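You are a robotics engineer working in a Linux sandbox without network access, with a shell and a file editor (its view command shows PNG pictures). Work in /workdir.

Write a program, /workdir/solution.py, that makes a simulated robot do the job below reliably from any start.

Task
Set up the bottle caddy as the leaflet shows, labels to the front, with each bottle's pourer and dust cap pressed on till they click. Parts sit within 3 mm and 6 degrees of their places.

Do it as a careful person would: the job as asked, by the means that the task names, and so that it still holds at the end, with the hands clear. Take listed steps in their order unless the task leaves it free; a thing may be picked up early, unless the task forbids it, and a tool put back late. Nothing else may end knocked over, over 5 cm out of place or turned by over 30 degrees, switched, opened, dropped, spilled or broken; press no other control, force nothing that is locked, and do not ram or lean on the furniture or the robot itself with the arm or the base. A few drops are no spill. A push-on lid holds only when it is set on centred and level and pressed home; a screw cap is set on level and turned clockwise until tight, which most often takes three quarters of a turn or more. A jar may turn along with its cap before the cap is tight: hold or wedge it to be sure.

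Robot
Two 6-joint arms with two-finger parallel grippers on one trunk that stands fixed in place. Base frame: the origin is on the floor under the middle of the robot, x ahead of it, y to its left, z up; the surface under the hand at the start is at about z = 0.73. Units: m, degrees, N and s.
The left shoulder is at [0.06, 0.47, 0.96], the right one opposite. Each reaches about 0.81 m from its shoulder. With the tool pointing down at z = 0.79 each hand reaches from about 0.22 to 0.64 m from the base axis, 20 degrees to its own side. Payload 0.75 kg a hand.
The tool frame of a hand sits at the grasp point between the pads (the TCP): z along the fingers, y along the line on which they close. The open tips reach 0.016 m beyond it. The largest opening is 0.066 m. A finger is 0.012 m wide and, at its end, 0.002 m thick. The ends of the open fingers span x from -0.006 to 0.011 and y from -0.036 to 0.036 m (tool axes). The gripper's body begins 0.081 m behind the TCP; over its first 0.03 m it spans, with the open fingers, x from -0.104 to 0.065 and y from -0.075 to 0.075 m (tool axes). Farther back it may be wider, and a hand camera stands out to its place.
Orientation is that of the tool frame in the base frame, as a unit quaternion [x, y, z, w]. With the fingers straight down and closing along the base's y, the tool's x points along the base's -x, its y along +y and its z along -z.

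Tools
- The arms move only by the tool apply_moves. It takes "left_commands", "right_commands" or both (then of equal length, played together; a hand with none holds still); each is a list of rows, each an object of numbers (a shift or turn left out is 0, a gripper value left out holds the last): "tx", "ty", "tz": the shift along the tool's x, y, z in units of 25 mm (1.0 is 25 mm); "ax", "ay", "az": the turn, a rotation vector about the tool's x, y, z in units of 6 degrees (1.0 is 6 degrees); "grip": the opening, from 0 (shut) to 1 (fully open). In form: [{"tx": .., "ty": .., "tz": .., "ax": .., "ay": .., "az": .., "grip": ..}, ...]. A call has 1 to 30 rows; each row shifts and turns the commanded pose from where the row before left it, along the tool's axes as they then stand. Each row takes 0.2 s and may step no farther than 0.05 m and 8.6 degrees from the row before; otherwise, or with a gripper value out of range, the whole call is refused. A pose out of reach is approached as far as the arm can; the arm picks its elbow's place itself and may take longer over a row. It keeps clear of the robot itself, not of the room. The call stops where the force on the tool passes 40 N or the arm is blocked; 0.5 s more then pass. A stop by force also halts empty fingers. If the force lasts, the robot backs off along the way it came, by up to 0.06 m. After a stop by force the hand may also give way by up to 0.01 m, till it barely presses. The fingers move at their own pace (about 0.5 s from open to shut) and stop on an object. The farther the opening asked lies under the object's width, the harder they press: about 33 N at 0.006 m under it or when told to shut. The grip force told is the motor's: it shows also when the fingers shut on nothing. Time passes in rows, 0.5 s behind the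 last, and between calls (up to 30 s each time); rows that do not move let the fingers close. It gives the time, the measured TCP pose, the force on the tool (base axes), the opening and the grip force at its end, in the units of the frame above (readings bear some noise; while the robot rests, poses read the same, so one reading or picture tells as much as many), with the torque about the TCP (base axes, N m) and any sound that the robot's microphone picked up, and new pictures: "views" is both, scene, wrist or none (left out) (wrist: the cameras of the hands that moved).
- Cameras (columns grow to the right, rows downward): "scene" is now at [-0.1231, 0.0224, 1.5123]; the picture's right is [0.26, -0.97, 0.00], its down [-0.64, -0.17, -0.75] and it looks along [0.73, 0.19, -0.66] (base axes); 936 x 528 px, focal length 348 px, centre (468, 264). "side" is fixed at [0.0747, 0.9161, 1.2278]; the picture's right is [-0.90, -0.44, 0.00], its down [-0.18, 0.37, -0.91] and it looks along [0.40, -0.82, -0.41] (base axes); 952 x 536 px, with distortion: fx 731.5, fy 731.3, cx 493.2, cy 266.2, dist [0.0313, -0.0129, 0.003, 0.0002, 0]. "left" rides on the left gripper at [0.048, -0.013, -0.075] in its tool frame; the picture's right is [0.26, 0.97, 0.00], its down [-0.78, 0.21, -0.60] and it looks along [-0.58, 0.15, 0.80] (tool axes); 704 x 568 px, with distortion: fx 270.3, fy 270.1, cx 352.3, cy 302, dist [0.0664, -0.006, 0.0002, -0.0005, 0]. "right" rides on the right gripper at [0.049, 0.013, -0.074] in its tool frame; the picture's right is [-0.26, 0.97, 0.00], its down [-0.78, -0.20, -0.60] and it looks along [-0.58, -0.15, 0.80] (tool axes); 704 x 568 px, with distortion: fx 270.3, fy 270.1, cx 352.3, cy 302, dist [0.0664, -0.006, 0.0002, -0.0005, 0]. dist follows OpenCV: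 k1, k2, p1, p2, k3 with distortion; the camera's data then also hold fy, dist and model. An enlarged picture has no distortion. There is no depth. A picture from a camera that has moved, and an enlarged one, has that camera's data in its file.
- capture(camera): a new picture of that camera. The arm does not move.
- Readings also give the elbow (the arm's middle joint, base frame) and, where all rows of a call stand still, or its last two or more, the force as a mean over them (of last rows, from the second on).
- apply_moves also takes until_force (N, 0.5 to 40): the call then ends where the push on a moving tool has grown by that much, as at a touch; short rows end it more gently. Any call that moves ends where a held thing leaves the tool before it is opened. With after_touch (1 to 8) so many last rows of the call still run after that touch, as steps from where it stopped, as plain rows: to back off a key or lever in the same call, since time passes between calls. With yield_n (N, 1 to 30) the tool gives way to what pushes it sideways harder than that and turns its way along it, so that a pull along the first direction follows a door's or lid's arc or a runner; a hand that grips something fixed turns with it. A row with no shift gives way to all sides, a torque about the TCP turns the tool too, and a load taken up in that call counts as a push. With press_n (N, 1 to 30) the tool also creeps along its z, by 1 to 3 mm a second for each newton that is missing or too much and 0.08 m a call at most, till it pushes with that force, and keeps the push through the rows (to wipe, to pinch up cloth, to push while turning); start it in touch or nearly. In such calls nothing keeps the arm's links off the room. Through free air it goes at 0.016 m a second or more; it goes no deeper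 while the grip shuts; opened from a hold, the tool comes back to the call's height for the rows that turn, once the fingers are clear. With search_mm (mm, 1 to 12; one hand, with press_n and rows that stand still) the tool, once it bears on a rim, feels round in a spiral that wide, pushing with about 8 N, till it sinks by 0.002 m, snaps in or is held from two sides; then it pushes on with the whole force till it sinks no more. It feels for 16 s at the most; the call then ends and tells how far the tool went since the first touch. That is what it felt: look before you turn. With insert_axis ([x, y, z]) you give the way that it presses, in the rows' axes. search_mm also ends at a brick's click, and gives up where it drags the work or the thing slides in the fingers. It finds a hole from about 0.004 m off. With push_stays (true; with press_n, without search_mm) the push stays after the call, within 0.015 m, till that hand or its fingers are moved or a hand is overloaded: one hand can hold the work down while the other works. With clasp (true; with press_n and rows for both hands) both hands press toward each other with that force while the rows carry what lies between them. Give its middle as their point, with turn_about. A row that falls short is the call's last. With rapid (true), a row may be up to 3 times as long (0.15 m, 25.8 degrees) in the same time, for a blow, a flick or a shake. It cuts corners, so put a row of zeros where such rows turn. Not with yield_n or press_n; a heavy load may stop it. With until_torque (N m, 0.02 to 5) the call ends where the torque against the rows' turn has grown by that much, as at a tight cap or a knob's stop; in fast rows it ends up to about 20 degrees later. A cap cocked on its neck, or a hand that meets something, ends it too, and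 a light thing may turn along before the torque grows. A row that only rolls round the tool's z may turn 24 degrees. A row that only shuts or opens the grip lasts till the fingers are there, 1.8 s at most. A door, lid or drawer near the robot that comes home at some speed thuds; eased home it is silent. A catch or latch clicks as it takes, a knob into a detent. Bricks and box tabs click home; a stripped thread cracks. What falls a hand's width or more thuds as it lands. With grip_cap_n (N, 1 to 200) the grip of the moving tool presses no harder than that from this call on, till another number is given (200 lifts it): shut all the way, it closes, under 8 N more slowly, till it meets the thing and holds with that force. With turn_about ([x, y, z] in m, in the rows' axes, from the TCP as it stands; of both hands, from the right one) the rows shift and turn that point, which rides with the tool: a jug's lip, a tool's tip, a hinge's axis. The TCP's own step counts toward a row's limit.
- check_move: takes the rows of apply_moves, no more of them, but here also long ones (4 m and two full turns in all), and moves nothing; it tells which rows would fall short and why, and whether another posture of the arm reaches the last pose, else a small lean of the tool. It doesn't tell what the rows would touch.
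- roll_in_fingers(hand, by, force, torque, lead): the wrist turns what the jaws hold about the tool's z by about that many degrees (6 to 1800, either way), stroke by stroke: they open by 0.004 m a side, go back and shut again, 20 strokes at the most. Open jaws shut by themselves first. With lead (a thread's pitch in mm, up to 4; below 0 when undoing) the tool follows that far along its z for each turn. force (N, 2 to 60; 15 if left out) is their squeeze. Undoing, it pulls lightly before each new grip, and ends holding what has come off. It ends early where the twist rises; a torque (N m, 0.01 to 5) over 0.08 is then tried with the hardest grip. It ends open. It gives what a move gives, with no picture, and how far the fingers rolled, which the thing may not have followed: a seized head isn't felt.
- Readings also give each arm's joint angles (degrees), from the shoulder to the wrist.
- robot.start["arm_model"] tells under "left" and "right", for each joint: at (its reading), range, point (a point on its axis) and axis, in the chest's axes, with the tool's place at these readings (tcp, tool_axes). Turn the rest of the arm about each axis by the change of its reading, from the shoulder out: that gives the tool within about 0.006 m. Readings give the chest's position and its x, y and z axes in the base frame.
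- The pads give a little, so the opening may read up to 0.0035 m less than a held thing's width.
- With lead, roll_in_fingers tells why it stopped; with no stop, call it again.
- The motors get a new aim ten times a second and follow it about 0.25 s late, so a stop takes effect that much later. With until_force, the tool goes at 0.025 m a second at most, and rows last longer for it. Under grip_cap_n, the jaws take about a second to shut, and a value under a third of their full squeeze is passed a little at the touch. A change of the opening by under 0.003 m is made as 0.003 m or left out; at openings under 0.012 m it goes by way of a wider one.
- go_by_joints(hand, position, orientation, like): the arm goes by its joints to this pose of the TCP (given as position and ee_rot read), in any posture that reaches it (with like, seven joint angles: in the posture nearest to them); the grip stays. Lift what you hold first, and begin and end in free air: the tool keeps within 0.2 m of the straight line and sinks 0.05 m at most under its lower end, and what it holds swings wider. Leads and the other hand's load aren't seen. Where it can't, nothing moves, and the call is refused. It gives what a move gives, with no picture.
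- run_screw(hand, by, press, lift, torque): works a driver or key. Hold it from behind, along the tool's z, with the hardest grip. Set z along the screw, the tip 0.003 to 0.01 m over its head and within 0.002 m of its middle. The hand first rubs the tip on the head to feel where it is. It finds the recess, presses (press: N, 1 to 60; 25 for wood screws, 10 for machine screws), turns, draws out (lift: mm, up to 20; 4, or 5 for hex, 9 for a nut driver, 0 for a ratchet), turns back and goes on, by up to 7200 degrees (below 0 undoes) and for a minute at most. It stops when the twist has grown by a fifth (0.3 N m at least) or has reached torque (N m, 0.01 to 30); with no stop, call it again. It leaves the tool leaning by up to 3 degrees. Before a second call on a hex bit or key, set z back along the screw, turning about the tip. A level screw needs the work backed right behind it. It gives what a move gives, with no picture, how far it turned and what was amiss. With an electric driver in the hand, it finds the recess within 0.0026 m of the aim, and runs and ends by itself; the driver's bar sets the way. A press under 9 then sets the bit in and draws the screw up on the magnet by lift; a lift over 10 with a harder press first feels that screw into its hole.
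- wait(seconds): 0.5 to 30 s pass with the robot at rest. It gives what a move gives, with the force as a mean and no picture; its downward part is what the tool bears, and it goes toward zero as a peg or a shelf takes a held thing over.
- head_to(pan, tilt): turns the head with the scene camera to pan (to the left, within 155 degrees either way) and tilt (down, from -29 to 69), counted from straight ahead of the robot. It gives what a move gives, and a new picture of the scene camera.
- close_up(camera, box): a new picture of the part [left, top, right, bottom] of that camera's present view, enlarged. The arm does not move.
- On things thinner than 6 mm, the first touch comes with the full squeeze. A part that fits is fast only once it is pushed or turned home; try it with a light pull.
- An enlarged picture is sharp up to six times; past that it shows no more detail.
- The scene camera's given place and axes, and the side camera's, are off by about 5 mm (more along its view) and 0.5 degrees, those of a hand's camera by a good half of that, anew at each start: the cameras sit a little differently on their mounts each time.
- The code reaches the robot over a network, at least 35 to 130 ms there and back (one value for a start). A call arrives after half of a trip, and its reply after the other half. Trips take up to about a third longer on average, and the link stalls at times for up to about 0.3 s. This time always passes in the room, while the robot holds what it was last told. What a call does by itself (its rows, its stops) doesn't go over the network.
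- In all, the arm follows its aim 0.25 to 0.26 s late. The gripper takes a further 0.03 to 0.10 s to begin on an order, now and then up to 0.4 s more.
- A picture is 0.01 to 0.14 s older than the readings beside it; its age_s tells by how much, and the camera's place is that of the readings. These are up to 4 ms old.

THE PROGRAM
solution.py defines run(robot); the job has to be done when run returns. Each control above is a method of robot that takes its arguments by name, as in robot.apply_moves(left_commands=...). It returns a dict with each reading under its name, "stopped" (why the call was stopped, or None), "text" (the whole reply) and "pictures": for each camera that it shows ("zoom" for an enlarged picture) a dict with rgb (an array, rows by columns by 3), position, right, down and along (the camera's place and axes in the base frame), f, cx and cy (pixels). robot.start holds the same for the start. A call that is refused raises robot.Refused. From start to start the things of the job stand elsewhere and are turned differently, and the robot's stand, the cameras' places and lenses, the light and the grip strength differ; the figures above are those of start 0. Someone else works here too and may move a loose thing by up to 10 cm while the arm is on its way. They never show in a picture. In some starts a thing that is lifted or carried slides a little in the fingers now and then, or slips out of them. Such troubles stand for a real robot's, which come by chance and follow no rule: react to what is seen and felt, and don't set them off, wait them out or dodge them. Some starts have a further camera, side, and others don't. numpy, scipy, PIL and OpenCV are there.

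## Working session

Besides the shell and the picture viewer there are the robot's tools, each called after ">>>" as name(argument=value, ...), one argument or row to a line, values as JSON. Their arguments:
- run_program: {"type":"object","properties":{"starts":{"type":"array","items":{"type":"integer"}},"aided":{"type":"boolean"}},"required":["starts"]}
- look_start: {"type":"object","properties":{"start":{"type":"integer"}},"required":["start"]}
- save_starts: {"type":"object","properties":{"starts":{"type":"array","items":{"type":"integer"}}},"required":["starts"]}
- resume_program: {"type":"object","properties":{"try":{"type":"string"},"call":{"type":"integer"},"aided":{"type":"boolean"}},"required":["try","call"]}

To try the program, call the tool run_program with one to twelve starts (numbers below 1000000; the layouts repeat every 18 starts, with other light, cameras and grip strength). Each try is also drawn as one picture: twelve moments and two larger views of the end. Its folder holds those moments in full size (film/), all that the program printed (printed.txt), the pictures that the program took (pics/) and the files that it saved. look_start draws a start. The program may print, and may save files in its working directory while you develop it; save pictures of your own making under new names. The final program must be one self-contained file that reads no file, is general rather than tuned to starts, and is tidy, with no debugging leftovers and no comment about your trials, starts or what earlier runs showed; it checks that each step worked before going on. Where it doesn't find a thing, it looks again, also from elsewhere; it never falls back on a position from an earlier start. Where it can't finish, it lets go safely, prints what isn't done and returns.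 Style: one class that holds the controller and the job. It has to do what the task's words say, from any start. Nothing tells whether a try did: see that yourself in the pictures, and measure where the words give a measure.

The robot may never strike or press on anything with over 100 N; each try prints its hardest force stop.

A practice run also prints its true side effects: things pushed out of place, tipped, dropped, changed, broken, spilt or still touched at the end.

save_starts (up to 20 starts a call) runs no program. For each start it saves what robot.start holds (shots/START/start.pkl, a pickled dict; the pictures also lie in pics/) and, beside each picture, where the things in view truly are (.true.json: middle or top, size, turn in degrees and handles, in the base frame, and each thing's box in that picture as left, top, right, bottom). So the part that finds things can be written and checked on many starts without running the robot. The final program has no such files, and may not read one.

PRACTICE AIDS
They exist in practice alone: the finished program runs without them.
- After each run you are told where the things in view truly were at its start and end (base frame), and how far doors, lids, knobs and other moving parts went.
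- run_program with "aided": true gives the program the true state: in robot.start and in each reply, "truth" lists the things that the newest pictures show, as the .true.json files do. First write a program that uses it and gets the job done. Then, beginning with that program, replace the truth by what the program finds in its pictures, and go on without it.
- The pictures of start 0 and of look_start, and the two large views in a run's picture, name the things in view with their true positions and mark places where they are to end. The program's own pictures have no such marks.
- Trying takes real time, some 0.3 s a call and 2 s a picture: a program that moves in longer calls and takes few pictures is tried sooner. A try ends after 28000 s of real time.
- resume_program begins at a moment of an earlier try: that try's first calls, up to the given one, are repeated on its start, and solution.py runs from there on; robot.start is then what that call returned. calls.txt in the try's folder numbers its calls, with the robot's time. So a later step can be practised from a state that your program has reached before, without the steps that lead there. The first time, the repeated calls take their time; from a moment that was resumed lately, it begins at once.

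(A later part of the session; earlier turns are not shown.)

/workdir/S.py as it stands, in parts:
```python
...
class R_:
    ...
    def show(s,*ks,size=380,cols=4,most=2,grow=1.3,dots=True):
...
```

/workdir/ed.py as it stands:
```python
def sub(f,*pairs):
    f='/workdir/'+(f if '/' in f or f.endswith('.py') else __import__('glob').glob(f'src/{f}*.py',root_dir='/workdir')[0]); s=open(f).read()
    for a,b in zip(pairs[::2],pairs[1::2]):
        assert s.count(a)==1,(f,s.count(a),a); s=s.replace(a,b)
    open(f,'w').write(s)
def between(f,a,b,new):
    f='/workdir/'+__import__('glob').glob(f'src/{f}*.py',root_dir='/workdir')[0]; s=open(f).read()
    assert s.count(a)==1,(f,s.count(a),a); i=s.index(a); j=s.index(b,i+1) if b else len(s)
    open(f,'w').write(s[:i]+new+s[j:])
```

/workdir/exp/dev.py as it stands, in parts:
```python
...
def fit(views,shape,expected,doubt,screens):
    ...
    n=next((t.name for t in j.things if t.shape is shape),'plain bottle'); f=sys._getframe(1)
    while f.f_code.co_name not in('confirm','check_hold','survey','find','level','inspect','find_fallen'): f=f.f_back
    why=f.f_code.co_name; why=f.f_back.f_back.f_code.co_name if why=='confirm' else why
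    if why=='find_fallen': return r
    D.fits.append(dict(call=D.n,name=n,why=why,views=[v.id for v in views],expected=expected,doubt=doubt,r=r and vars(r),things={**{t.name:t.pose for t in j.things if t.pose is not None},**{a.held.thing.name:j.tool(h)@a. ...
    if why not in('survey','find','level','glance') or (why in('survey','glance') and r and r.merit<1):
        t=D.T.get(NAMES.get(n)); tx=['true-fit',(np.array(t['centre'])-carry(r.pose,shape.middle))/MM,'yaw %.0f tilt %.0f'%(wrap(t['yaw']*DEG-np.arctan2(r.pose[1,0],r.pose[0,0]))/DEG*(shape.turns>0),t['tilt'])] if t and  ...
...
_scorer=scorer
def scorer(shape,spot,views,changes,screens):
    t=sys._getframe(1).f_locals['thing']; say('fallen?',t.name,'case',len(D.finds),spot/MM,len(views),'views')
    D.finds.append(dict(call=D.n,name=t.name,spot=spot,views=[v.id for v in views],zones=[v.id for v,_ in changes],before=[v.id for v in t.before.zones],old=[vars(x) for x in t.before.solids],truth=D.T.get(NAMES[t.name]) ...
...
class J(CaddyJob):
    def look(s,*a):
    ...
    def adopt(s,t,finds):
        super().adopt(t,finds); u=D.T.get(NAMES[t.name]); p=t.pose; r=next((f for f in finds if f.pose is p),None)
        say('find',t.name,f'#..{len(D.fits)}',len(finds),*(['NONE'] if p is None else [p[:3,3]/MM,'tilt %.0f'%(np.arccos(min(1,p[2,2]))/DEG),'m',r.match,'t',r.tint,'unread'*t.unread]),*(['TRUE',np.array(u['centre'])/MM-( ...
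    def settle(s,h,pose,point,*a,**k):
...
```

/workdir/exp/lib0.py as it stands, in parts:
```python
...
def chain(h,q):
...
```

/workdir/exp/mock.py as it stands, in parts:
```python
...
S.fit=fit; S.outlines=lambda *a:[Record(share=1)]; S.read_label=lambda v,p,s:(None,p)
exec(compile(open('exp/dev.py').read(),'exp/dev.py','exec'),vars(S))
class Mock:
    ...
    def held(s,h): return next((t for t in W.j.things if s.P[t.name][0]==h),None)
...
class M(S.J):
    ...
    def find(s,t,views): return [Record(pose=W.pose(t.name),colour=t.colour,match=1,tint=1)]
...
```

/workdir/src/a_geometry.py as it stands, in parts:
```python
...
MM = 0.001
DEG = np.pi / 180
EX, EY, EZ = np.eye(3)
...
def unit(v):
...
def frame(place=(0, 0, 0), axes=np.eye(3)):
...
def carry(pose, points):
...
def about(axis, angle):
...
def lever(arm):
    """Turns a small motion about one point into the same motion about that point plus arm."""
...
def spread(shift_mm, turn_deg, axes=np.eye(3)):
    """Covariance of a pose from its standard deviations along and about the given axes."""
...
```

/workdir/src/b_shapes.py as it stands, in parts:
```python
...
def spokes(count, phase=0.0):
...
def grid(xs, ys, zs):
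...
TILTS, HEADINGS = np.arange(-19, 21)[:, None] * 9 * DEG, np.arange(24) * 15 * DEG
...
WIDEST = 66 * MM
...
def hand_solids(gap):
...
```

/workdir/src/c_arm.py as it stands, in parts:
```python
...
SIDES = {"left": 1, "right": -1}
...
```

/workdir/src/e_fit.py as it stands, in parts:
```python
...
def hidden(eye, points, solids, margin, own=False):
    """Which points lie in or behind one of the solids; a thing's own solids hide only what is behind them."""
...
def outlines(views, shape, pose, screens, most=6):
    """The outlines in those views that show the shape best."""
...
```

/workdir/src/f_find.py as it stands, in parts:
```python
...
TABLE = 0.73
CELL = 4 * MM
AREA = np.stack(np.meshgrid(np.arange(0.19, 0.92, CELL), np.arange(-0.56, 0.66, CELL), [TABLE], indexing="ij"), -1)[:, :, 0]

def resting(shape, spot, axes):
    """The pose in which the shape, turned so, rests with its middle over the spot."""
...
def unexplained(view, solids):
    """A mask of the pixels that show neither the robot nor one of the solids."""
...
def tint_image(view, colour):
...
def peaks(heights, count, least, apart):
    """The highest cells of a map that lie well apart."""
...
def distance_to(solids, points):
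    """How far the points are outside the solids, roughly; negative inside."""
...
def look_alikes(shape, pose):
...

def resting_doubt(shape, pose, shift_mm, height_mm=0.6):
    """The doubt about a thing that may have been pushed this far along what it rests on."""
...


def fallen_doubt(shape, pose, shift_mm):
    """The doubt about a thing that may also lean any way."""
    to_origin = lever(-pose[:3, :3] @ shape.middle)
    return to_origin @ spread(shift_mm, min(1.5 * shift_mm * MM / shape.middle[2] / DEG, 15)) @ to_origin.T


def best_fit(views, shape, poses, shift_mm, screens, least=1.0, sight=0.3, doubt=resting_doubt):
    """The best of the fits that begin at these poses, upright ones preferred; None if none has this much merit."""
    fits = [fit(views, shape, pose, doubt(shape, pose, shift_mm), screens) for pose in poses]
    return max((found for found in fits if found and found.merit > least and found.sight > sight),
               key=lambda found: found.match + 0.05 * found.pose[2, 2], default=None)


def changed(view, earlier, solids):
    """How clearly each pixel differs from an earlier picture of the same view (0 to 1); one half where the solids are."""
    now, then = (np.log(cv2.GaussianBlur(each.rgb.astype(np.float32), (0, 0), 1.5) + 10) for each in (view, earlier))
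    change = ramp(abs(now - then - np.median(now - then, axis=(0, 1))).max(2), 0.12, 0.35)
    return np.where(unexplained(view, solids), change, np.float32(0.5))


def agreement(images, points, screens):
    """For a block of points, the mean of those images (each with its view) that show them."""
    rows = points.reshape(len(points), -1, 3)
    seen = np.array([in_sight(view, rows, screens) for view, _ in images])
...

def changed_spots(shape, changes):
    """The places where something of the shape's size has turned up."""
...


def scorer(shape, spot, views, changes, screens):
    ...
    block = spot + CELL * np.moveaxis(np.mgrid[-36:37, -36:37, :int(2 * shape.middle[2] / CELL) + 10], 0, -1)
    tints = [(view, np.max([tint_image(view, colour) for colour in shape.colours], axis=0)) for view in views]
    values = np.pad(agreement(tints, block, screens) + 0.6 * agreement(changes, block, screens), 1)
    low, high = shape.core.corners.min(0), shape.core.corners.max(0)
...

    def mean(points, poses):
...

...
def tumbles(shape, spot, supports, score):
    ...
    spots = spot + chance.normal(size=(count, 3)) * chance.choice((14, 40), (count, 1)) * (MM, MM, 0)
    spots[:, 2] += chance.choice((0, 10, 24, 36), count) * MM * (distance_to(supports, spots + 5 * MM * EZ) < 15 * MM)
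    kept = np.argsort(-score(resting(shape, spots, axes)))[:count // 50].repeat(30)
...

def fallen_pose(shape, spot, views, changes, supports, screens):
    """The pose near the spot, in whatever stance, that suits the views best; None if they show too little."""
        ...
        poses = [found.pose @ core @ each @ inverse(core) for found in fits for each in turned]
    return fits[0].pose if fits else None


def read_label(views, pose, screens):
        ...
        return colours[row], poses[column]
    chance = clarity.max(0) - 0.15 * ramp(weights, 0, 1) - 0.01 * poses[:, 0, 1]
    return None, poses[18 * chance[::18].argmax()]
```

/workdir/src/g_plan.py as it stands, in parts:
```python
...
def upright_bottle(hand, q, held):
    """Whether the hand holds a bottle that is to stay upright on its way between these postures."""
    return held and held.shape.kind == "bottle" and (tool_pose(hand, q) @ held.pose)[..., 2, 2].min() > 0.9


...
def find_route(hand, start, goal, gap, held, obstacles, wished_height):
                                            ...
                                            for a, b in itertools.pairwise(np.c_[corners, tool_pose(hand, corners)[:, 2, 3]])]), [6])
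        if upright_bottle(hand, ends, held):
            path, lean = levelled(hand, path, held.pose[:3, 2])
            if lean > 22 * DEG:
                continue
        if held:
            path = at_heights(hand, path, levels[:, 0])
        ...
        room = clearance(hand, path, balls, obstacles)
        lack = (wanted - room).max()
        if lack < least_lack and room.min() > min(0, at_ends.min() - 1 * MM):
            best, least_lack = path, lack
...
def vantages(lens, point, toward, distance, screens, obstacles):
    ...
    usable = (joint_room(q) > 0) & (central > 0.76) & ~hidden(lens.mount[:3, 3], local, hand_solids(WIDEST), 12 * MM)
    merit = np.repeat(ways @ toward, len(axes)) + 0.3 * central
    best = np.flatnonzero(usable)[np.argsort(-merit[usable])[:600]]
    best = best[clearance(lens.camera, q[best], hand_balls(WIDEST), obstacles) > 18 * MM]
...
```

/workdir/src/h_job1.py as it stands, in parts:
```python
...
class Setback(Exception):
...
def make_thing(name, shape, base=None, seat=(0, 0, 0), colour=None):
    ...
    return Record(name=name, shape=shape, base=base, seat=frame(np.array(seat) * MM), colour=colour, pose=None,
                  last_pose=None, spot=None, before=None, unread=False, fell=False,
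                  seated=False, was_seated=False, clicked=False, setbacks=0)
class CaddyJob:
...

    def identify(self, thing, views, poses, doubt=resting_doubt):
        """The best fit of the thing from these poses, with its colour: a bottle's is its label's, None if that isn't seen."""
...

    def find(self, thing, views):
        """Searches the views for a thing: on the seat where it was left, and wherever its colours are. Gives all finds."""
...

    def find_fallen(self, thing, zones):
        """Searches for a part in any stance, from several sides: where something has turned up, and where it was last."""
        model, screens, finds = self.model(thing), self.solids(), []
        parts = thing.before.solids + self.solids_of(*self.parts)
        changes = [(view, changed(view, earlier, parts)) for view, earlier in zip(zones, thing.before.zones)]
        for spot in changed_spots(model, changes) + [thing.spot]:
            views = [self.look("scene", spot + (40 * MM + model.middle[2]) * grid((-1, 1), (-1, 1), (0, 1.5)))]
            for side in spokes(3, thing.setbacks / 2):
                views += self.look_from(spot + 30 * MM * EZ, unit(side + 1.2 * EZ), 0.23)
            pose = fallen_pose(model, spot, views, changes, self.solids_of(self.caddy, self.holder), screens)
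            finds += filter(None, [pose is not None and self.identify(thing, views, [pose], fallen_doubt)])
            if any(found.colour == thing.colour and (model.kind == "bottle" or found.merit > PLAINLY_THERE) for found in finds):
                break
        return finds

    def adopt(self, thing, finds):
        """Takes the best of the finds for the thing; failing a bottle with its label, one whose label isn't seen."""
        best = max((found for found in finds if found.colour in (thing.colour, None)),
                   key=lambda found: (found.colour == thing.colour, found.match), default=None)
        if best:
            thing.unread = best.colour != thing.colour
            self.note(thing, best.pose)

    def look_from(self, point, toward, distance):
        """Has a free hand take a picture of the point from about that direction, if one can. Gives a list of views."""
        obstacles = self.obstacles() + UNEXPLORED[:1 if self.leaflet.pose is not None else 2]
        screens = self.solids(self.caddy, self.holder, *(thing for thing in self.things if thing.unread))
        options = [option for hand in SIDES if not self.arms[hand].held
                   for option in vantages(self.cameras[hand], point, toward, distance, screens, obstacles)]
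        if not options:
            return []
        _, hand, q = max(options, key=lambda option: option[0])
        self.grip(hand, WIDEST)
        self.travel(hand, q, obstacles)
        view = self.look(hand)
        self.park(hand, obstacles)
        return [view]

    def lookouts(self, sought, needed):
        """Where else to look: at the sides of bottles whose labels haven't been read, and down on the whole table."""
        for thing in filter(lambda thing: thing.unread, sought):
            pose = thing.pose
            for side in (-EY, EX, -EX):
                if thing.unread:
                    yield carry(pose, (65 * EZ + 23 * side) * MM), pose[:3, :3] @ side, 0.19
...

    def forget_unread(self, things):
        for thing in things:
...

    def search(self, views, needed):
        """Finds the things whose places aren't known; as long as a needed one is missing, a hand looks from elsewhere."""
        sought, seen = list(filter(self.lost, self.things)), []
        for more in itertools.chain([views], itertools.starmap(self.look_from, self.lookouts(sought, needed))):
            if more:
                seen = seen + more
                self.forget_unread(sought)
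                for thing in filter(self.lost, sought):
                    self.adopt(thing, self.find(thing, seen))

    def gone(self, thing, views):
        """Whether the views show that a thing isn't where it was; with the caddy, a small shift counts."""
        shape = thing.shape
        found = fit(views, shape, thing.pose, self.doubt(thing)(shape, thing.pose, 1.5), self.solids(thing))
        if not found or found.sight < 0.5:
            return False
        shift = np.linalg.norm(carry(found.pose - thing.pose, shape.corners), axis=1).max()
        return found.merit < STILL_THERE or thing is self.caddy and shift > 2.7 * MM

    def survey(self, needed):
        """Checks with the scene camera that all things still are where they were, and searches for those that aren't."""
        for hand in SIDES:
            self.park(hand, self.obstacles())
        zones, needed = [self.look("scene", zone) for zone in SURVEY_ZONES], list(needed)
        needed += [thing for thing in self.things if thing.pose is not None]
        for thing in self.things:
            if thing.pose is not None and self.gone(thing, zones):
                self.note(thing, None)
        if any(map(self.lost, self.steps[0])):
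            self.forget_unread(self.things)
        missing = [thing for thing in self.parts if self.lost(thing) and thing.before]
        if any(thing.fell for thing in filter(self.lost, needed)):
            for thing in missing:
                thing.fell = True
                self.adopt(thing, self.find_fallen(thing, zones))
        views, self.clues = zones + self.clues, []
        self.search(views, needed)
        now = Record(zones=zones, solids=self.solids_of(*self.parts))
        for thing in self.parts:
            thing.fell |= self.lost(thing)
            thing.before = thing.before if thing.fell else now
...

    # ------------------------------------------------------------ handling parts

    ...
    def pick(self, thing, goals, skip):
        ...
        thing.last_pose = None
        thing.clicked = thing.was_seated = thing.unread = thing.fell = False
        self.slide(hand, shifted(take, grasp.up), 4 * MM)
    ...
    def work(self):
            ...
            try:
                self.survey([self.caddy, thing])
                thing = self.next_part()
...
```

```bash
cd /workdir; cat > /tmp/e7.py <<'EOF'
from ed import *
between('f_','def resting_doubt(','def changed(','''def fallen_doubt(shape, pose, shift_mm):
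    """The doubt about a thing that may lean any way."""
    to_origin = lever(-pose[:3, :3] @ shape.middle)
    return to_origin @ spread(shift_mm, min(1.5 * shift_mm * MM / shape.middle[2] / DEG, 15)) @ to_origin.T


def resting_doubt(shape, pose, shift_mm, height_mm=0.6):
    """The doubt about a thing that may have been pushed this far along what it stands or lies on."""
    if 0.003 < abs(pose[2, 2]) < 0.9999:
        return fallen_doubt(shape, pose, shift_mm)
    length = np.linalg.norm(((shape.corners - shape.middle) @ pose[:3, :3].T)[:, :2], axis=1).max()
    to_origin = lever(-pose[:3, :3] @ shape.middle)
    return to_origin @ spread((shift_mm, shift_mm, height_mm), (0.01, 0.01, min(shift_mm * MM / length / DEG, 15))) @ to_origin.T


def best_fit(views, shape, poses, shift_mm, screens, least=1.0, sight=0.3):
    """The best of the fits that begin at these poses, upright ones preferred; None if none has this much merit."""
    fits = [fit(views, shape, pose, resting_doubt(shape, pose, shift_mm), screens) for pose in poses]
    return max((found for found in fits if found and found.merit > least and found.sight > sight),
               key=lambda found: found.match + 0.05 * found.pose[2, 2], default=None)


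''')
between('f_','def changed_spots(','def scorer(','''def tint_images(views, shape):
    return [(view, np.max([tint_image(view, colour) for colour in shape.colours], axis=0)) for view in views]


def changed_spots(shape, changes, solids):
    """The places where something of the shape's colours and size has turned up, other than the solids."""
    half, (views, masks) = shape.middle[2], zip(*changes)
    news = [(view, tint * mask * unexplained(view, solids)) for (view, tint), mask in zip(tint_images(views, shape), masks)]
    cells = (agreement(news, AREA + 0.6 * half * EZ, []) > 0.36).astype(np.float32)
    width = np.ptp(shape.core.corners, axis=0).mean()
    return [AREA[cell] for cell in peaks(cv2.GaussianBlur(cells, (0, 0), 0.5 * width / CELL), 3, 0.07, 30 * MM + 1.5 * width)]


''')
sub('f_','''    tints = [(view, np.max([tint_image(view, colour) for colour in shape.colours], axis=0)) for view in views]
    values = np.pad(agreement(tints, block''','''    values = np.pad(agreement(tint_images(views, shape), block''',
'chance.choice((0, 10, 24, 36), count) * MM *','chance.choice(LEVELS, count) *',
'''CELL = 4 * MM
''','''LEVELS = np.array([0, 8, 10, 24, 36]) * MM
CELL = 4 * MM
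''','''def fallen_pose(''','''def settled(shape, pose, supports):
    """The nearest pose in which the shape stands or lies squarely on the table or on the supports."""
    ways, middle = np.vstack([EZ, -EZ, spokes(8)]) @ pose[:3, :3].T, carry(pose, shape.middle)
    axes = Rotation.align_vectors([EZ], [ways[ways[:, 2].argmax()]])[0].as_matrix() @ pose[:3, :3]
    spot = np.r_[middle[:2], TABLE]
    poses = resting(shape, spot + np.outer(LEVELS, EZ) * (distance_to(supports, spot + 5 * MM * EZ) < 15 * MM), axes)
    return poses[abs(carry(poses, shape.middle)[:, 2] - middle[2]).argmin()]


def fallen_pose(''','''    return fits[0].pose if fits else None
''','''    if not fits:
        return None
    square = best_fit(views, shape, [settled(shape, fits[0].pose, supports)], 3, screens)
    return square.pose if square and square.match > fits[0].match - 0.08 else fits[0].pose
''','''- 0.01 * poses[:, 0, 1]
''','''- 0.01 * poses[:, 0, 1]
    chance[0] += 0.03
''')
between('h_','    def identify(','    def find(self','''    def identify(self, thing, views, poses):
        """The best fit of the thing from these poses, with its colour: a bottle's is its label's, None if that isn't seen."""
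        screens, colour = self.solids(), thing.colour
        found = best_fit(views, self.model(thing), poses, 6, screens, least=0.85)
        if found and thing.shape.kind == "bottle":
            colour, found.pose = read_label(views, found.pose, screens)
        if found and colour == thing.colour:
            found = best_fit(views, thing.shape, look_alikes(thing.shape, found.pose), 2, screens)
        return Record(**vars(found), colour=colour) if found and found.merit > 1 else None

''')
between('h_','    def find_fallen(','    def look_from','''    def find_fallen(self, thing, zones):
        """Searches for a part in any stance, from several sides: where something has turned up, and where it was last."""
        model, screens, parts, finds = self.model(thing), self.solids(), self.solids_of(*self.parts), []
        changes = [(view, changed(view, earlier, thing.before.solids + parts)) for view, earlier in zip(zones, thing.before.zones)]
        for spot in changed_spots(model, changes, parts) + [thing.spot]:
            views = [self.look("scene", spot + (40 * MM + model.middle[2]) * grid((-1, 1), (-1, 1), (0, 1.5)))]
            for side in spokes(3, thing.setbacks / 2):
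                views += self.look_from(spot + 30 * MM * EZ, unit(side + 1.2 * EZ), 0.23)
            pose = fallen_pose(model, spot, views, changes, self.solids_of(self.caddy, self.holder), screens)
            finds += filter(None, [pose is not None and self.identify(thing, views, [pose])])
            if any(found.colour in (thing.colour, None) and found.merit > PLAINLY_THERE - 0.15 for found in finds):
                break
        return finds

    def adopt(self, thing, finds):
        """Takes the best find for the thing: one with its colour, else with that of a bottle that was only guessed,
        else a bottle whose label isn't seen."""
        order = [None, *(other.colour for other in self.things if other.unread and other.pose is not None), thing.colour]
        best = max((found for found in finds if found.colour in order),
                   key=lambda found: (order.index(found.colour), found.match), default=None)
        if best:
            self.sighted(thing, best.pose, best.colour)

    def sighted(self, thing, pose, colour):
        """Notes a thing with the colour it shows. If that is another bottle's, the two were taken for each other."""
        owner = thing if colour in (thing.colour, None) else next(other for other in self.steps[0] if other.colour == colour)
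        if owner is not thing:
            for trait in ("pose", "last_pose", "spot", "before", "fell"):
                vars(thing)[trait], vars(owner)[trait] = vars(owner)[trait], vars(thing)[trait]
            thing.unread = True
            self.note(thing, thing.pose)
        owner.unread = colour != owner.colour
        self.note(owner, pose)

    def check_label(self, thing, views):
        """Reads a bottle's label anew. Tells whether it is as it was thought to be, as far as the views show."""
        colour, labelled = read_label(views, thing.pose, self.solids(thing))
        sides = thing.pose @ frame(axes=about(EZ, HEADINGS[::6]))
        side = (sides[:, :3, 1] @ labelled[:3, 1]).argmax() if colour or thing.unread else 0
        if colour or thing.unread:
            self.sighted(thing, sides[side], colour)
        return side == 0 and colour in (thing.colour, None)

''')
between('h_','    def forget_unread(','    # ------------------------------------------------------------ handling parts','''    def search(self, views, needed):
        """Finds the things whose places aren't known; as long as a needed one is missing, a hand looks from elsewhere."""
        sought, seen = list(filter(self.lost, self.things)), []
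        for more in filter(None, itertools.chain([views], itertools.starmap(self.look_from, self.lookouts(sought, needed)))):
            seen = seen + more
            for thing in filter(lambda thing: thing.unread, sought):
                thing.pose = thing.last_pose = None
            for thing in filter(self.lost, sought):
                self.adopt(thing, self.find(thing, seen))

    def gone(self, thing, views):
        """Whether the views show that a thing isn't where it was; with the caddy, a small shift counts."""
        shape = self.plain_bottle if thing.unread else thing.shape
        found = fit(views, shape, thing.pose, resting_doubt(shape, thing.pose, 1.5), self.solids(thing))
        if not found or found.sight < 0.5:
            return False
        shift = np.linalg.norm(carry(found.pose - thing.pose, shape.corners), axis=1).max()
        return found.merit < STILL_THERE or thing is self.caddy and shift > 2.7 * MM

    def survey(self, due):
        """Checks with the scene camera that all things still are where they were, and searches for those that aren't:
        thoroughly for the one that is due, and for those that have gone missing only now."""
        for hand in SIDES:
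            self.park(hand, self.obstacles())
        zones = [self.look("scene", zone) for zone in SURVEY_ZONES]
        for thing in self.things:
            if thing.pose is not None and self.gone(thing, zones):
                self.note(thing, None)
            if thing.pose is not None and thing.unread:
                self.check_label(thing, zones + self.close_looks(["scene"], (thing.shape, thing.pose)))
        needed = [thing for thing in filter(self.lost, self.things) if thing is due or thing is self.caddy or not thing.missed]
        if any(thing.fell for thing in needed):
            for thing in filter(lambda thing: thing.before and self.lost(thing), needed):
                thing.fell = True
                self.adopt(thing, self.find_fallen(thing, zones))
        views, self.clues = zones + self.clues, []
        self.search(views, needed)
        now = Record(zones=zones, solids=self.solids_of(*self.parts))
        for thing in self.things:
            thing.missed = self.lost(thing)
        for thing in self.parts:
            thing.fell |= thing.missed
            thing.before = thing.before if thing.fell else now

    def confirm(self, hand, thing, views, shift_mm):
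        """Measures anew where a thing is that the hand has come up to, unless the hand hides it."""
        shape, screens = self.plain_bottle if thing.unread else thing.shape, self.solids(thing)
        if all(edges.share < 0.15 for edges in outlines(views, shape, thing.pose, screens)):
            return
        poses = look_alikes(thing.shape, thing.pose) if thing.base else [thing.pose]
        found = best_fit(views, shape, poses, shift_mm, screens, least=STILL_THERE, sight=0.1)
        aside = best_fit(views, shape, poses, 9, screens)
        if aside and (not found or aside.match > found.match + 0.1):
            found = aside
        self.note(thing, found and found.pose)
        if not found:
            self.clues, thing.fell = [self.look(hand)], thing.fell or bool(thing.base) and thing.setbacks >= 2
            raise Setback(f"the {thing.name} isn't where it was")
        if shape.kind == "bottle" and not self.check_label(thing, views):
            raise Setback(f"the label of the {thing.name} isn't as it was thought to be")

''')
sub('h_','''        screens = self.solids(self.caddy, self.holder, *(thing for thing in self.things if thing.unread))
''','''        screens = [part for part in self.solids() if distance_to([part], point) > 5 * MM]
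''','''            for side in (-EY, EX, -EX):
                if thing.unread:''','''            for side in (-EY, EX, -EX):
                if thing.unread and pose is not None:''','self.survey([self.caddy, thing])','self.survey(thing)','unread=False, fell=False,','unread=False, missed=False, fell=False,',
'thing.was_seated = thing.unread = thing.fell','thing.was_seated = thing.fell')
sub('g_','[..., 2, 2].min() > 0.9\n','[..., 2, 2].min() > 0.94\n','''        if upright_bottle(hand, ends, held):
            path, lean = levelled(hand, path, held.pose[:3, 2])
            if lean > 22 * DEG:
                continue
''','''        path, lean = levelled(hand, path, held.pose[:3, 2]) if upright_bottle(hand, ends, held) else (path, 0)
''','''        lack = (wanted - room).max()
''','''        lack = max((wanted - room).max(), 11 * MM * (lean > 22 * DEG))
''','''+ 0.3 * central
''','''+ 0.8 * central - 0.15 * hidden(lens.mount[:3, 3], local, hand_solids(WIDEST), 24 * MM)
''')
sub('exp/dev.py',"'inspect','find_fallen'): f","'inspect','find_fallen','fallen_pose'): f","if why=='find_fallen': return r","if why=='fallen_pose': return r","'survey','find','level','glance')","'survey','find','level','find_fallen')","'m',r.match,'t',r.tint,'unread'*t.unread]","'m',r and r.match,'t',r and r.tint,'unread'*t.unread]","sys._getframe(1).f_locals['thing']","sys._getframe(2).f_locals['thing']")
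EOF
./py /tmp/e7.py; ./py exp/fb.py 019_start136:0:1:4:5:7:8 019_start150 019_start151 019_start153:0 > /tmp/fb1.txt 2>&1 & ./py exp/fb.py 019_start141:0:2:3:4:7:8:14 019_start152:5:9:18:20 > /tmp/fb2.txt 2>&1; wait; cat /tmp/fb1.txt /tmp/fb2.txt;  ./py exp/mock.py "[13,0]" 1 0.05
```

```text
136 0 green bottle d3 z794 tilt0 4 v: [ 2 -1 -1] 2 m0.46 t0.78 None 24s
136 1 yellow bottle d28 z795 tilt31 4 v: [ 0 -3 -1] 32 m0.49 t0.83 None 21s
136 4 yellow bottle d5 z794 tilt0 4 v: [ 0 -1  0] 1 m0.55 t0.72 3 21s
136 5 green bottle d12 z759 tilt90 4 v: [ 0 -2 -1] 89 m0.58 t0.53 1 20s
136 7 green bottle d15 z753 tilt90 4 v: [ 1 -1 -1] 89 m0.50 t0.81 1 20s
136 8 green bottle d13 z753 tilt90 4 v: [ 0 -2 -1] 89 m0.57 t0.68 1 20s
150 0 green bottle d25 z753 tilt90 4 v: [ 4  9 -6] 85 m0.45 t0.27 1 18s
150 1 green bottle d106 z753 tilt90 4 v: [ 2  3 -2] 88 m0.53 t0.39 1 18s
151 0 yellow bottle d23 z753 tilt90 4 v: [ 2 -8 -3] 89 m0.51 t0.70 3 18s
151 1 red bottle d17 z753 tilt90 4 v: [-1 -4  5] 93 m0.46 t0.54 2 18s
151 2 yellow bottle d40 z753 tilt90 4 v: [ 2 -5 -3] 88 m0.46 t0.71 3 18s
151 3 green cap d10 z737 tilt90 4 v: [-1 -6  0] 91 m0.63 t0.99  11s
153 0 green bottle d14 z759 tilt90 4 v: [ 1  2 -1] 88 m0.52 t0.53 1 16s
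141 0 yellow bottle d43 z753 tilt90 4 v: [ 0 -2 -2] 88 m0.56 t0.74 None 21s
141 2 yellow bottle d25 z759 tilt90 4 v: [ 0 -3 -4] 88 m0.48 t0.63 None 22s
141 3 yellow bottle d60 z759 tilt90 4 v: [ 1 -3 -8] 83 m0.43 t0.71 None 21s
141 4 red bottle d3 z794 tilt0 4 v: [ 0 -3 -2] 2 m0.50 t0.87 2 22s
141 7 green bottle d14 z753 tilt90 4 v: [ 1 -2 -1] 89 m0.51 t0.82 None 20s
141 8 green bottle d79 z753 tilt90 4 v: [ 3 -1 -5] 87 m0.45 t0.95 None 18s
141 14 green pourer d19 z745 tilt90 4 v: [ 1 -2  0] 92 m0.57 t0.98  13s
152 5 large measure d12 z750 tilt0 4 v: [1 0 0] 1 m0.67 t0.99  10s
152 9 yellow bottle d8 z753 tilt90 4 v: [ 1 -1  0] 89 m0.56 t0.45 None 17s
152 18 red bottle d46 z794 tilt0 4 v: [ 0 -1  1] 1 m0.56 t0.79 2 18s
152 20 green cap d5 z742 tilt0 4 v: [ 1 -1  1] 4 m0.59 t0.99  11s
13 OK 304 calls 0 setbacks 4 faults 11 s
0 OK 416 calls 3 setbacks 12 faults 14 s
{'measure': (347, array([  74.,  101.,  123.,  266.])), 'bottle': (238, array([  61.,   66.,   83.,  212.])), 'pourer': (194, array([  95.,  143.,  188.,  212.])), 'cap': (301, array([  68.,  184.,  219.,  242.]))}
```

```bash
cd /workdir && ls && wc -l src/*.py exp/*.py && cat build.sh && cat exp/drop.py && cat exp/dev.py
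```

```text
S.py
__pycache__
build.sh
ed.py
exp
lay.py
lg.sh
mont.py
pics
py
runs
shots
solution.py
src
src_old0
src_old1
src_old2
start0
summ.py
tr.py
u.py
v
    85 src/a_geometry.py
   245 src/b_shapes.py
    78 src/c_arm.py
   132 src/d_camera.py
   177 src/e_fit.py
   230 src/f_find.py
   205 src/g_plan.py
   798 src/h_job1.py
    13 exp/b1.py
    16 exp/b2.py
    14 exp/b3.py
    15 exp/b4.py
    16 exp/c1.py
    11 exp/c2.py
    16 exp/c3.py
    26 exp/c4.py
    35 exp/c5.py
     5 exp/d1.py
     8 exp/d2.py
     7 exp/d3.py
    10 exp/d4.py
    16 exp/d5.py
    80 exp/dev.py
    22 exp/drop.py
    31 exp/e1.py
    32 exp/e2.py
    17 exp/e3.py
    37 exp/e4.py
    20 exp/e5.py
    82 exp/e6.py
    35 exp/e7.py
    14 exp/e8.py
    24 exp/f1.py
     7 exp/f1s.py
    14 exp/f2.py
     9 exp/fb.py
    15 exp/fg.py
    58 exp/fit0.py
     9 exp/h1.py
    17 exp/h2.py
    13 exp/i1.py
    10 exp/i2.py
    17 exp/i3.py
    12 exp/i4.py
    22 exp/k1.py
    38 exp/k2.py
    26 exp/k3.py
    18 exp/k4.py
    11 exp/k5.py
    19 exp/k6.py
     9 exp/k7.py
    14 exp/l1.py
    71 exp/lib0.py
    29 exp/mc.py
    94 exp/mock.py
    26 exp/p1.py
    12 exp/p2.py
    24 exp/p3.py
    18 exp/s1.py
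    17 exp/s2.py
    13 exp/s3.py
    17 exp/s4.py
    62 exp/sfm.py
    15 exp/st.py
    13 exp/st2.py
  3301 total
#!/bin/bash
# usage: build.sh [extra files]  -> solution.py
cat src/*.py "$@" > solution.py; python3 -m py_compile solution.py && wc -l solution.py

DROP=Record(rng=np.random.default_rng(),left=1,rate=.2,bottles=2,brate=.6)
def spill(s,h,why):
    arm=s.arms[h]; say('** DROP',arm.held.thing.name,why,(s.tool(h)@arm.held.pose)[:3,3]/MM)
    for g in(arm.held.grasp.width+(24 if arm.held.shape.kind=='bottle' else 8)*MM,): CaddyJob.grip(s,h,g)
    s.slide(h,shifted(tool_pose(h,arm.target),20*MM*EZ)); CaddyJob.grip(s,h,0)
    s.start_afresh(h); raise Setback('dropped')
_travel=CaddyJob.travel
def travel(s,h,goal,ob):
    arm=s.arms[h]; R=DROP.rng
    if arm.held and sys._getframe(1).f_code.co_name=='bring' and abs(arm.target-goal).max()>8*DEG:
        if arm.held.shape.kind=='bottle':
            if DROP.bottles and arm.held.grasp is arm.held.shape.grasps[0] and not arm.held.thing.setbacks and R.random()<DROP.brate:
                T=tool_pose(h,arm.target); c=frame(carry(T@arm.held.pose,55*MM*EZ))
                for _ in range(60):
                    P=nudged(c,np.r_[0,0,0,spokes(1,R.random())[0]*R.uniform(26,36)*DEG])@inverse(c)@T; q=joints_for(h,P)
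                    if joint_room(q)>0 and abs(q-arm.target).max()<60*DEG and clearance(h,[q],hand_balls(.05),ob)[0]>10*MM:
                        DROP.bottles-=1; s.slide(h,P); spill(s,h,'tilted')
        elif DROP.left and R.random()<DROP.rate:
            DROP.left-=1; path=paced(h,s.route(h,goal,ob),.02); k=R.integers(1,len(path)); arm.trim=np.zeros(6); s.follow(h,path[:k],rest=0); spill(s,h,f'{k}/{len(path)}')
    return _travel(s,h,goal,ob)
CaddyJob.travel=travel

import pickle,time,re,traceback,sys
np.set_printoptions(suppress=True,linewidth=200,precision=1,sign=' ')
U6=np.r_[[MM]*3,[DEG]*3]
NAMES={'caddy':'bottle caddy','holder':'pourer holder','leaflet':'leaflet','green bottle':'square vermouth bottle','red bottle':'square red bitter bottle','yellow bottle':'square pimento dram bottle','large measure':'large thimble measure','small measure':'small thimble measure',**{c+' pourer':c+' pourer' for c in('green','red','yellow')},**{c+' cap':c+' dust cap' for c in('green','red','yellow')}}
def pack(v):
    d=dict(vars(v)); d['screens']=[]; d['rgb']=cv2.imencode('.jpg',v.rgb,[cv2.IMWRITE_JPEG_QUALITY,95,cv2.IMWRITE_JPEG_SAMPLING_FACTOR,cv2.IMWRITE_JPEG_SAMPLING_FACTOR_444])[1]; return d
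D=Record(V=[],log=[],fits=[],lines=[],depth=0,T={},n=0,t=0,states=[],finds=[],job=None,t0=time.time(),cap=3600)
def f1(v): return '['+' '.join('%.1f'%x for x in np.ravel(v))+']'
def say(*a): D.lines.append(f'{D.n:4d} {D.t:5.0f} '+' '*D.depth+' '.join(f1(x) if isinstance(x,np.ndarray) else '%.2f'%x if isinstance(x,(float,np.floating)) else str(x) for x in a))
class Spy:
    def __init__(s,r): s.r=r; s.start=r.start; s.Refused=r.Refused
    def __getattr__(s,k):
        def f(**a):
            assert time.time()-D.t0<D.cap,'TIME CAP'
            o=getattr(s.r,k)(**a); D.n+=1; D.t=o.get('time_s',D.t)
            for t in o.get('truth') or []: D.T[t['name']]=dict(t,call=D.n)
            D.log.append((D.n,k,{x:y for x,y in o.items() if x not in('pictures','truth')}))
            for x in('heard','stopped'):
                if o.get(x): say('>>',x,o[x])
            return o
        return f
_fit=fit
def fit(views,shape,expected,doubt,screens):
    r=_fit(views,shape,expected,doubt,screens); j=D.job
    n=next((t.name for t in j.things if t.shape is shape),'plain bottle'); f=sys._getframe(1)
    while f.f_code.co_name not in('confirm','check_hold','survey','find','level','inspect','find_fallen','fallen_pose'): f=f.f_back
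    why=f.f_code.co_name; why=f.f_back.f_back.f_code.co_name if why=='confirm' else why
    if why=='fallen_pose': return r
    D.fits.append(dict(call=D.n,name=n,why=why,views=[v.id for v in views],expected=expected,doubt=doubt,r=r and vars(r),things={**{t.name:t.pose for t in j.things if t.pose is not None},**{a.held.thing.name:j.tool(h)@a.held.pose for h,a in j.arms.items() if a.held}},truth=D.T.get(NAMES.get(n))))
    if why not in('survey','find','level','find_fallen') or (why in('survey','glance') and r and r.merit<1):
        t=D.T.get(NAMES.get(n)); tx=['true-fit',(np.array(t['centre'])-carry(r.pose,shape.middle))/MM,'yaw %.0f tilt %.0f'%(wrap(t['yaw']*DEG-np.arctan2(r.pose[1,0],r.pose[0,0]))/DEG*(shape.turns>0),t['tilt'])] if t and r and D.n-t['call']<3 else []
        say('fit#%d'%(len(D.fits)-1),why,n,*([difference(r.pose,expected)/U6,'m',r.match,'t',r.tint,'s',r.sight] if r else ['none']),*tx)
    return r
_scorer=scorer
def scorer(shape,spot,views,changes,screens):
    t=sys._getframe(2).f_locals['thing']; say('fallen?',t.name,'case',len(D.finds),spot/MM,len(views),'views')
    D.finds.append(dict(call=D.n,name=t.name,spot=spot,views=[v.id for v in views],zones=[v.id for v,_ in changes],before=[v.id for v in t.before.zones],old=[vars(x) for x in t.before.solids],truth=D.T.get(NAMES[t.name]),things={x.name:x.pose for x in D.job.things if x.pose is not None}))
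    return _scorer(shape,spot,views,changes,screens)
def traced(name,quiet=False):
    inner=getattr(CaddyJob,name)
    def f(s,*a,**k):
        if not quiet: say(name,*[x if isinstance(x,str) else x.name for x in a if isinstance(x,str) or hasattr(x,'name')])
        D.depth+=not quiet
        try: return inner(s,*a,**k)
        except Setback as e:
            if not hasattr(e,'said'): e.said=1; say('!! SETBACK',e)
            raise
        finally: D.depth-=not quiet
    setattr(CaddyJob,name,f)
for _n in('pick','insert','set_down','press_home','put_aside','back_off','enter','press'): traced(_n)
for _n in('confirm','advance','survey','calibrate'): traced(_n,True)
class J(CaddyJob):
    def look(s,*a):
        v=super().look(*a); v.id=len(D.V); v.call=D.n; D.V.append(pack(v)); return v
    def adopt(s,t,finds):
        super().adopt(t,finds); u=D.T.get(NAMES[t.name]); p=t.pose; r=next((f for f in finds if f.pose is p),None)
        say('find',t.name,f'#..{len(D.fits)}',len(finds),*(['NONE'] if p is None else [p[:3,3]/MM,'tilt %.0f'%(np.arccos(min(1,p[2,2]))/DEG),'m',r and r.match,'t',r and r.tint,'unread'*t.unread]),*(['TRUE',np.array(u['centre'])/MM-(0 if p is None else carry(p,t.shape.middle)/MM),'tilt %.0f'%u['tilt'],'age',D.n-u['call']] if u else []))
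    def settle(s,h,pose,point,*a,**k):
        n=D.n; r=super().settle(h,pose,point,*a,**k); k.get('tries') or say('settle',D.n-n,(carry(s.tool(h),point)-carry(pose,point))/MM,difference(s.tool(h),pose)[3:]/DEG,'tilt %.0f'%(np.arctan2(-pose[2,0],-pose[2,2])/DEG),'q3 %.0f'%(s.joints(h)[2]/DEG)); return r
    def drive(s,h,*a,**k):
        super().drive(h,*a,**k); f=sys._getframe(1)
        while f.f_code.co_name in('follow','slide') or f.f_code.co_name=='settle' and f.f_locals.get('tries',1)==1: f=f.f_back
        w=f.f_code.co_name; arm=s.arms[h]
        if w=='press': say('at',(carry(s.tool(h),f.f_locals['point'])-f.f_locals['start'])/MM,'push',f.f_locals.get('force'),'F',np.array(s.reply[h+'_force']),'gap',s.gap(h)/MM)
        if w in('enter','land','wiggle'): say(w,((s.tool(h)@arm.held.pose)[:3,3]-f.f_locals['pose'][:3,3])/MM,'F',np.array(s.reply[h+'_force']),'gap',s.gap(h)/MM)
    def grip(s,h,g):
        super().grip(h,g)
        if g==0:
            say('shut',s.gap(h)/MM,s.reply[h+'_grasp_force'])
    def survey(s,*a):
        D.states.append(dict(call=D.n,things={t.name:{k:v for k,v in vars(t).items() if k not in('shape','base')} for t in s.things},span=list(s.span),arms={h:{k:(v.copy() if hasattr(v,'copy') else v) for k,v in vars(a).items() if k!='held'} for h,a in s.arms.items()}))
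        return super().survey(*a)
def run(robot):
    t0=time.time(); j=D.job=J(Spy(robot))
    try: j.run()
    except Exception: say(traceback.format_exc()); print(traceback.format_exc()[-120:])
    print('calls',D.n,'sim',D.t,'real',round(time.time()-t0),'cpu',round(time.process_time()))
    open('log.txt','w').write('\n'.join(D.lines)+'\n')
    pickle.dump(dict(V=D.V,log=D.log,fits=D.fits,states=D.states,finds=D.finds,errors=j.errors,cameras={c:pack(v) for c,v in j.cameras.items()}),open('data.pkl','wb'))
```

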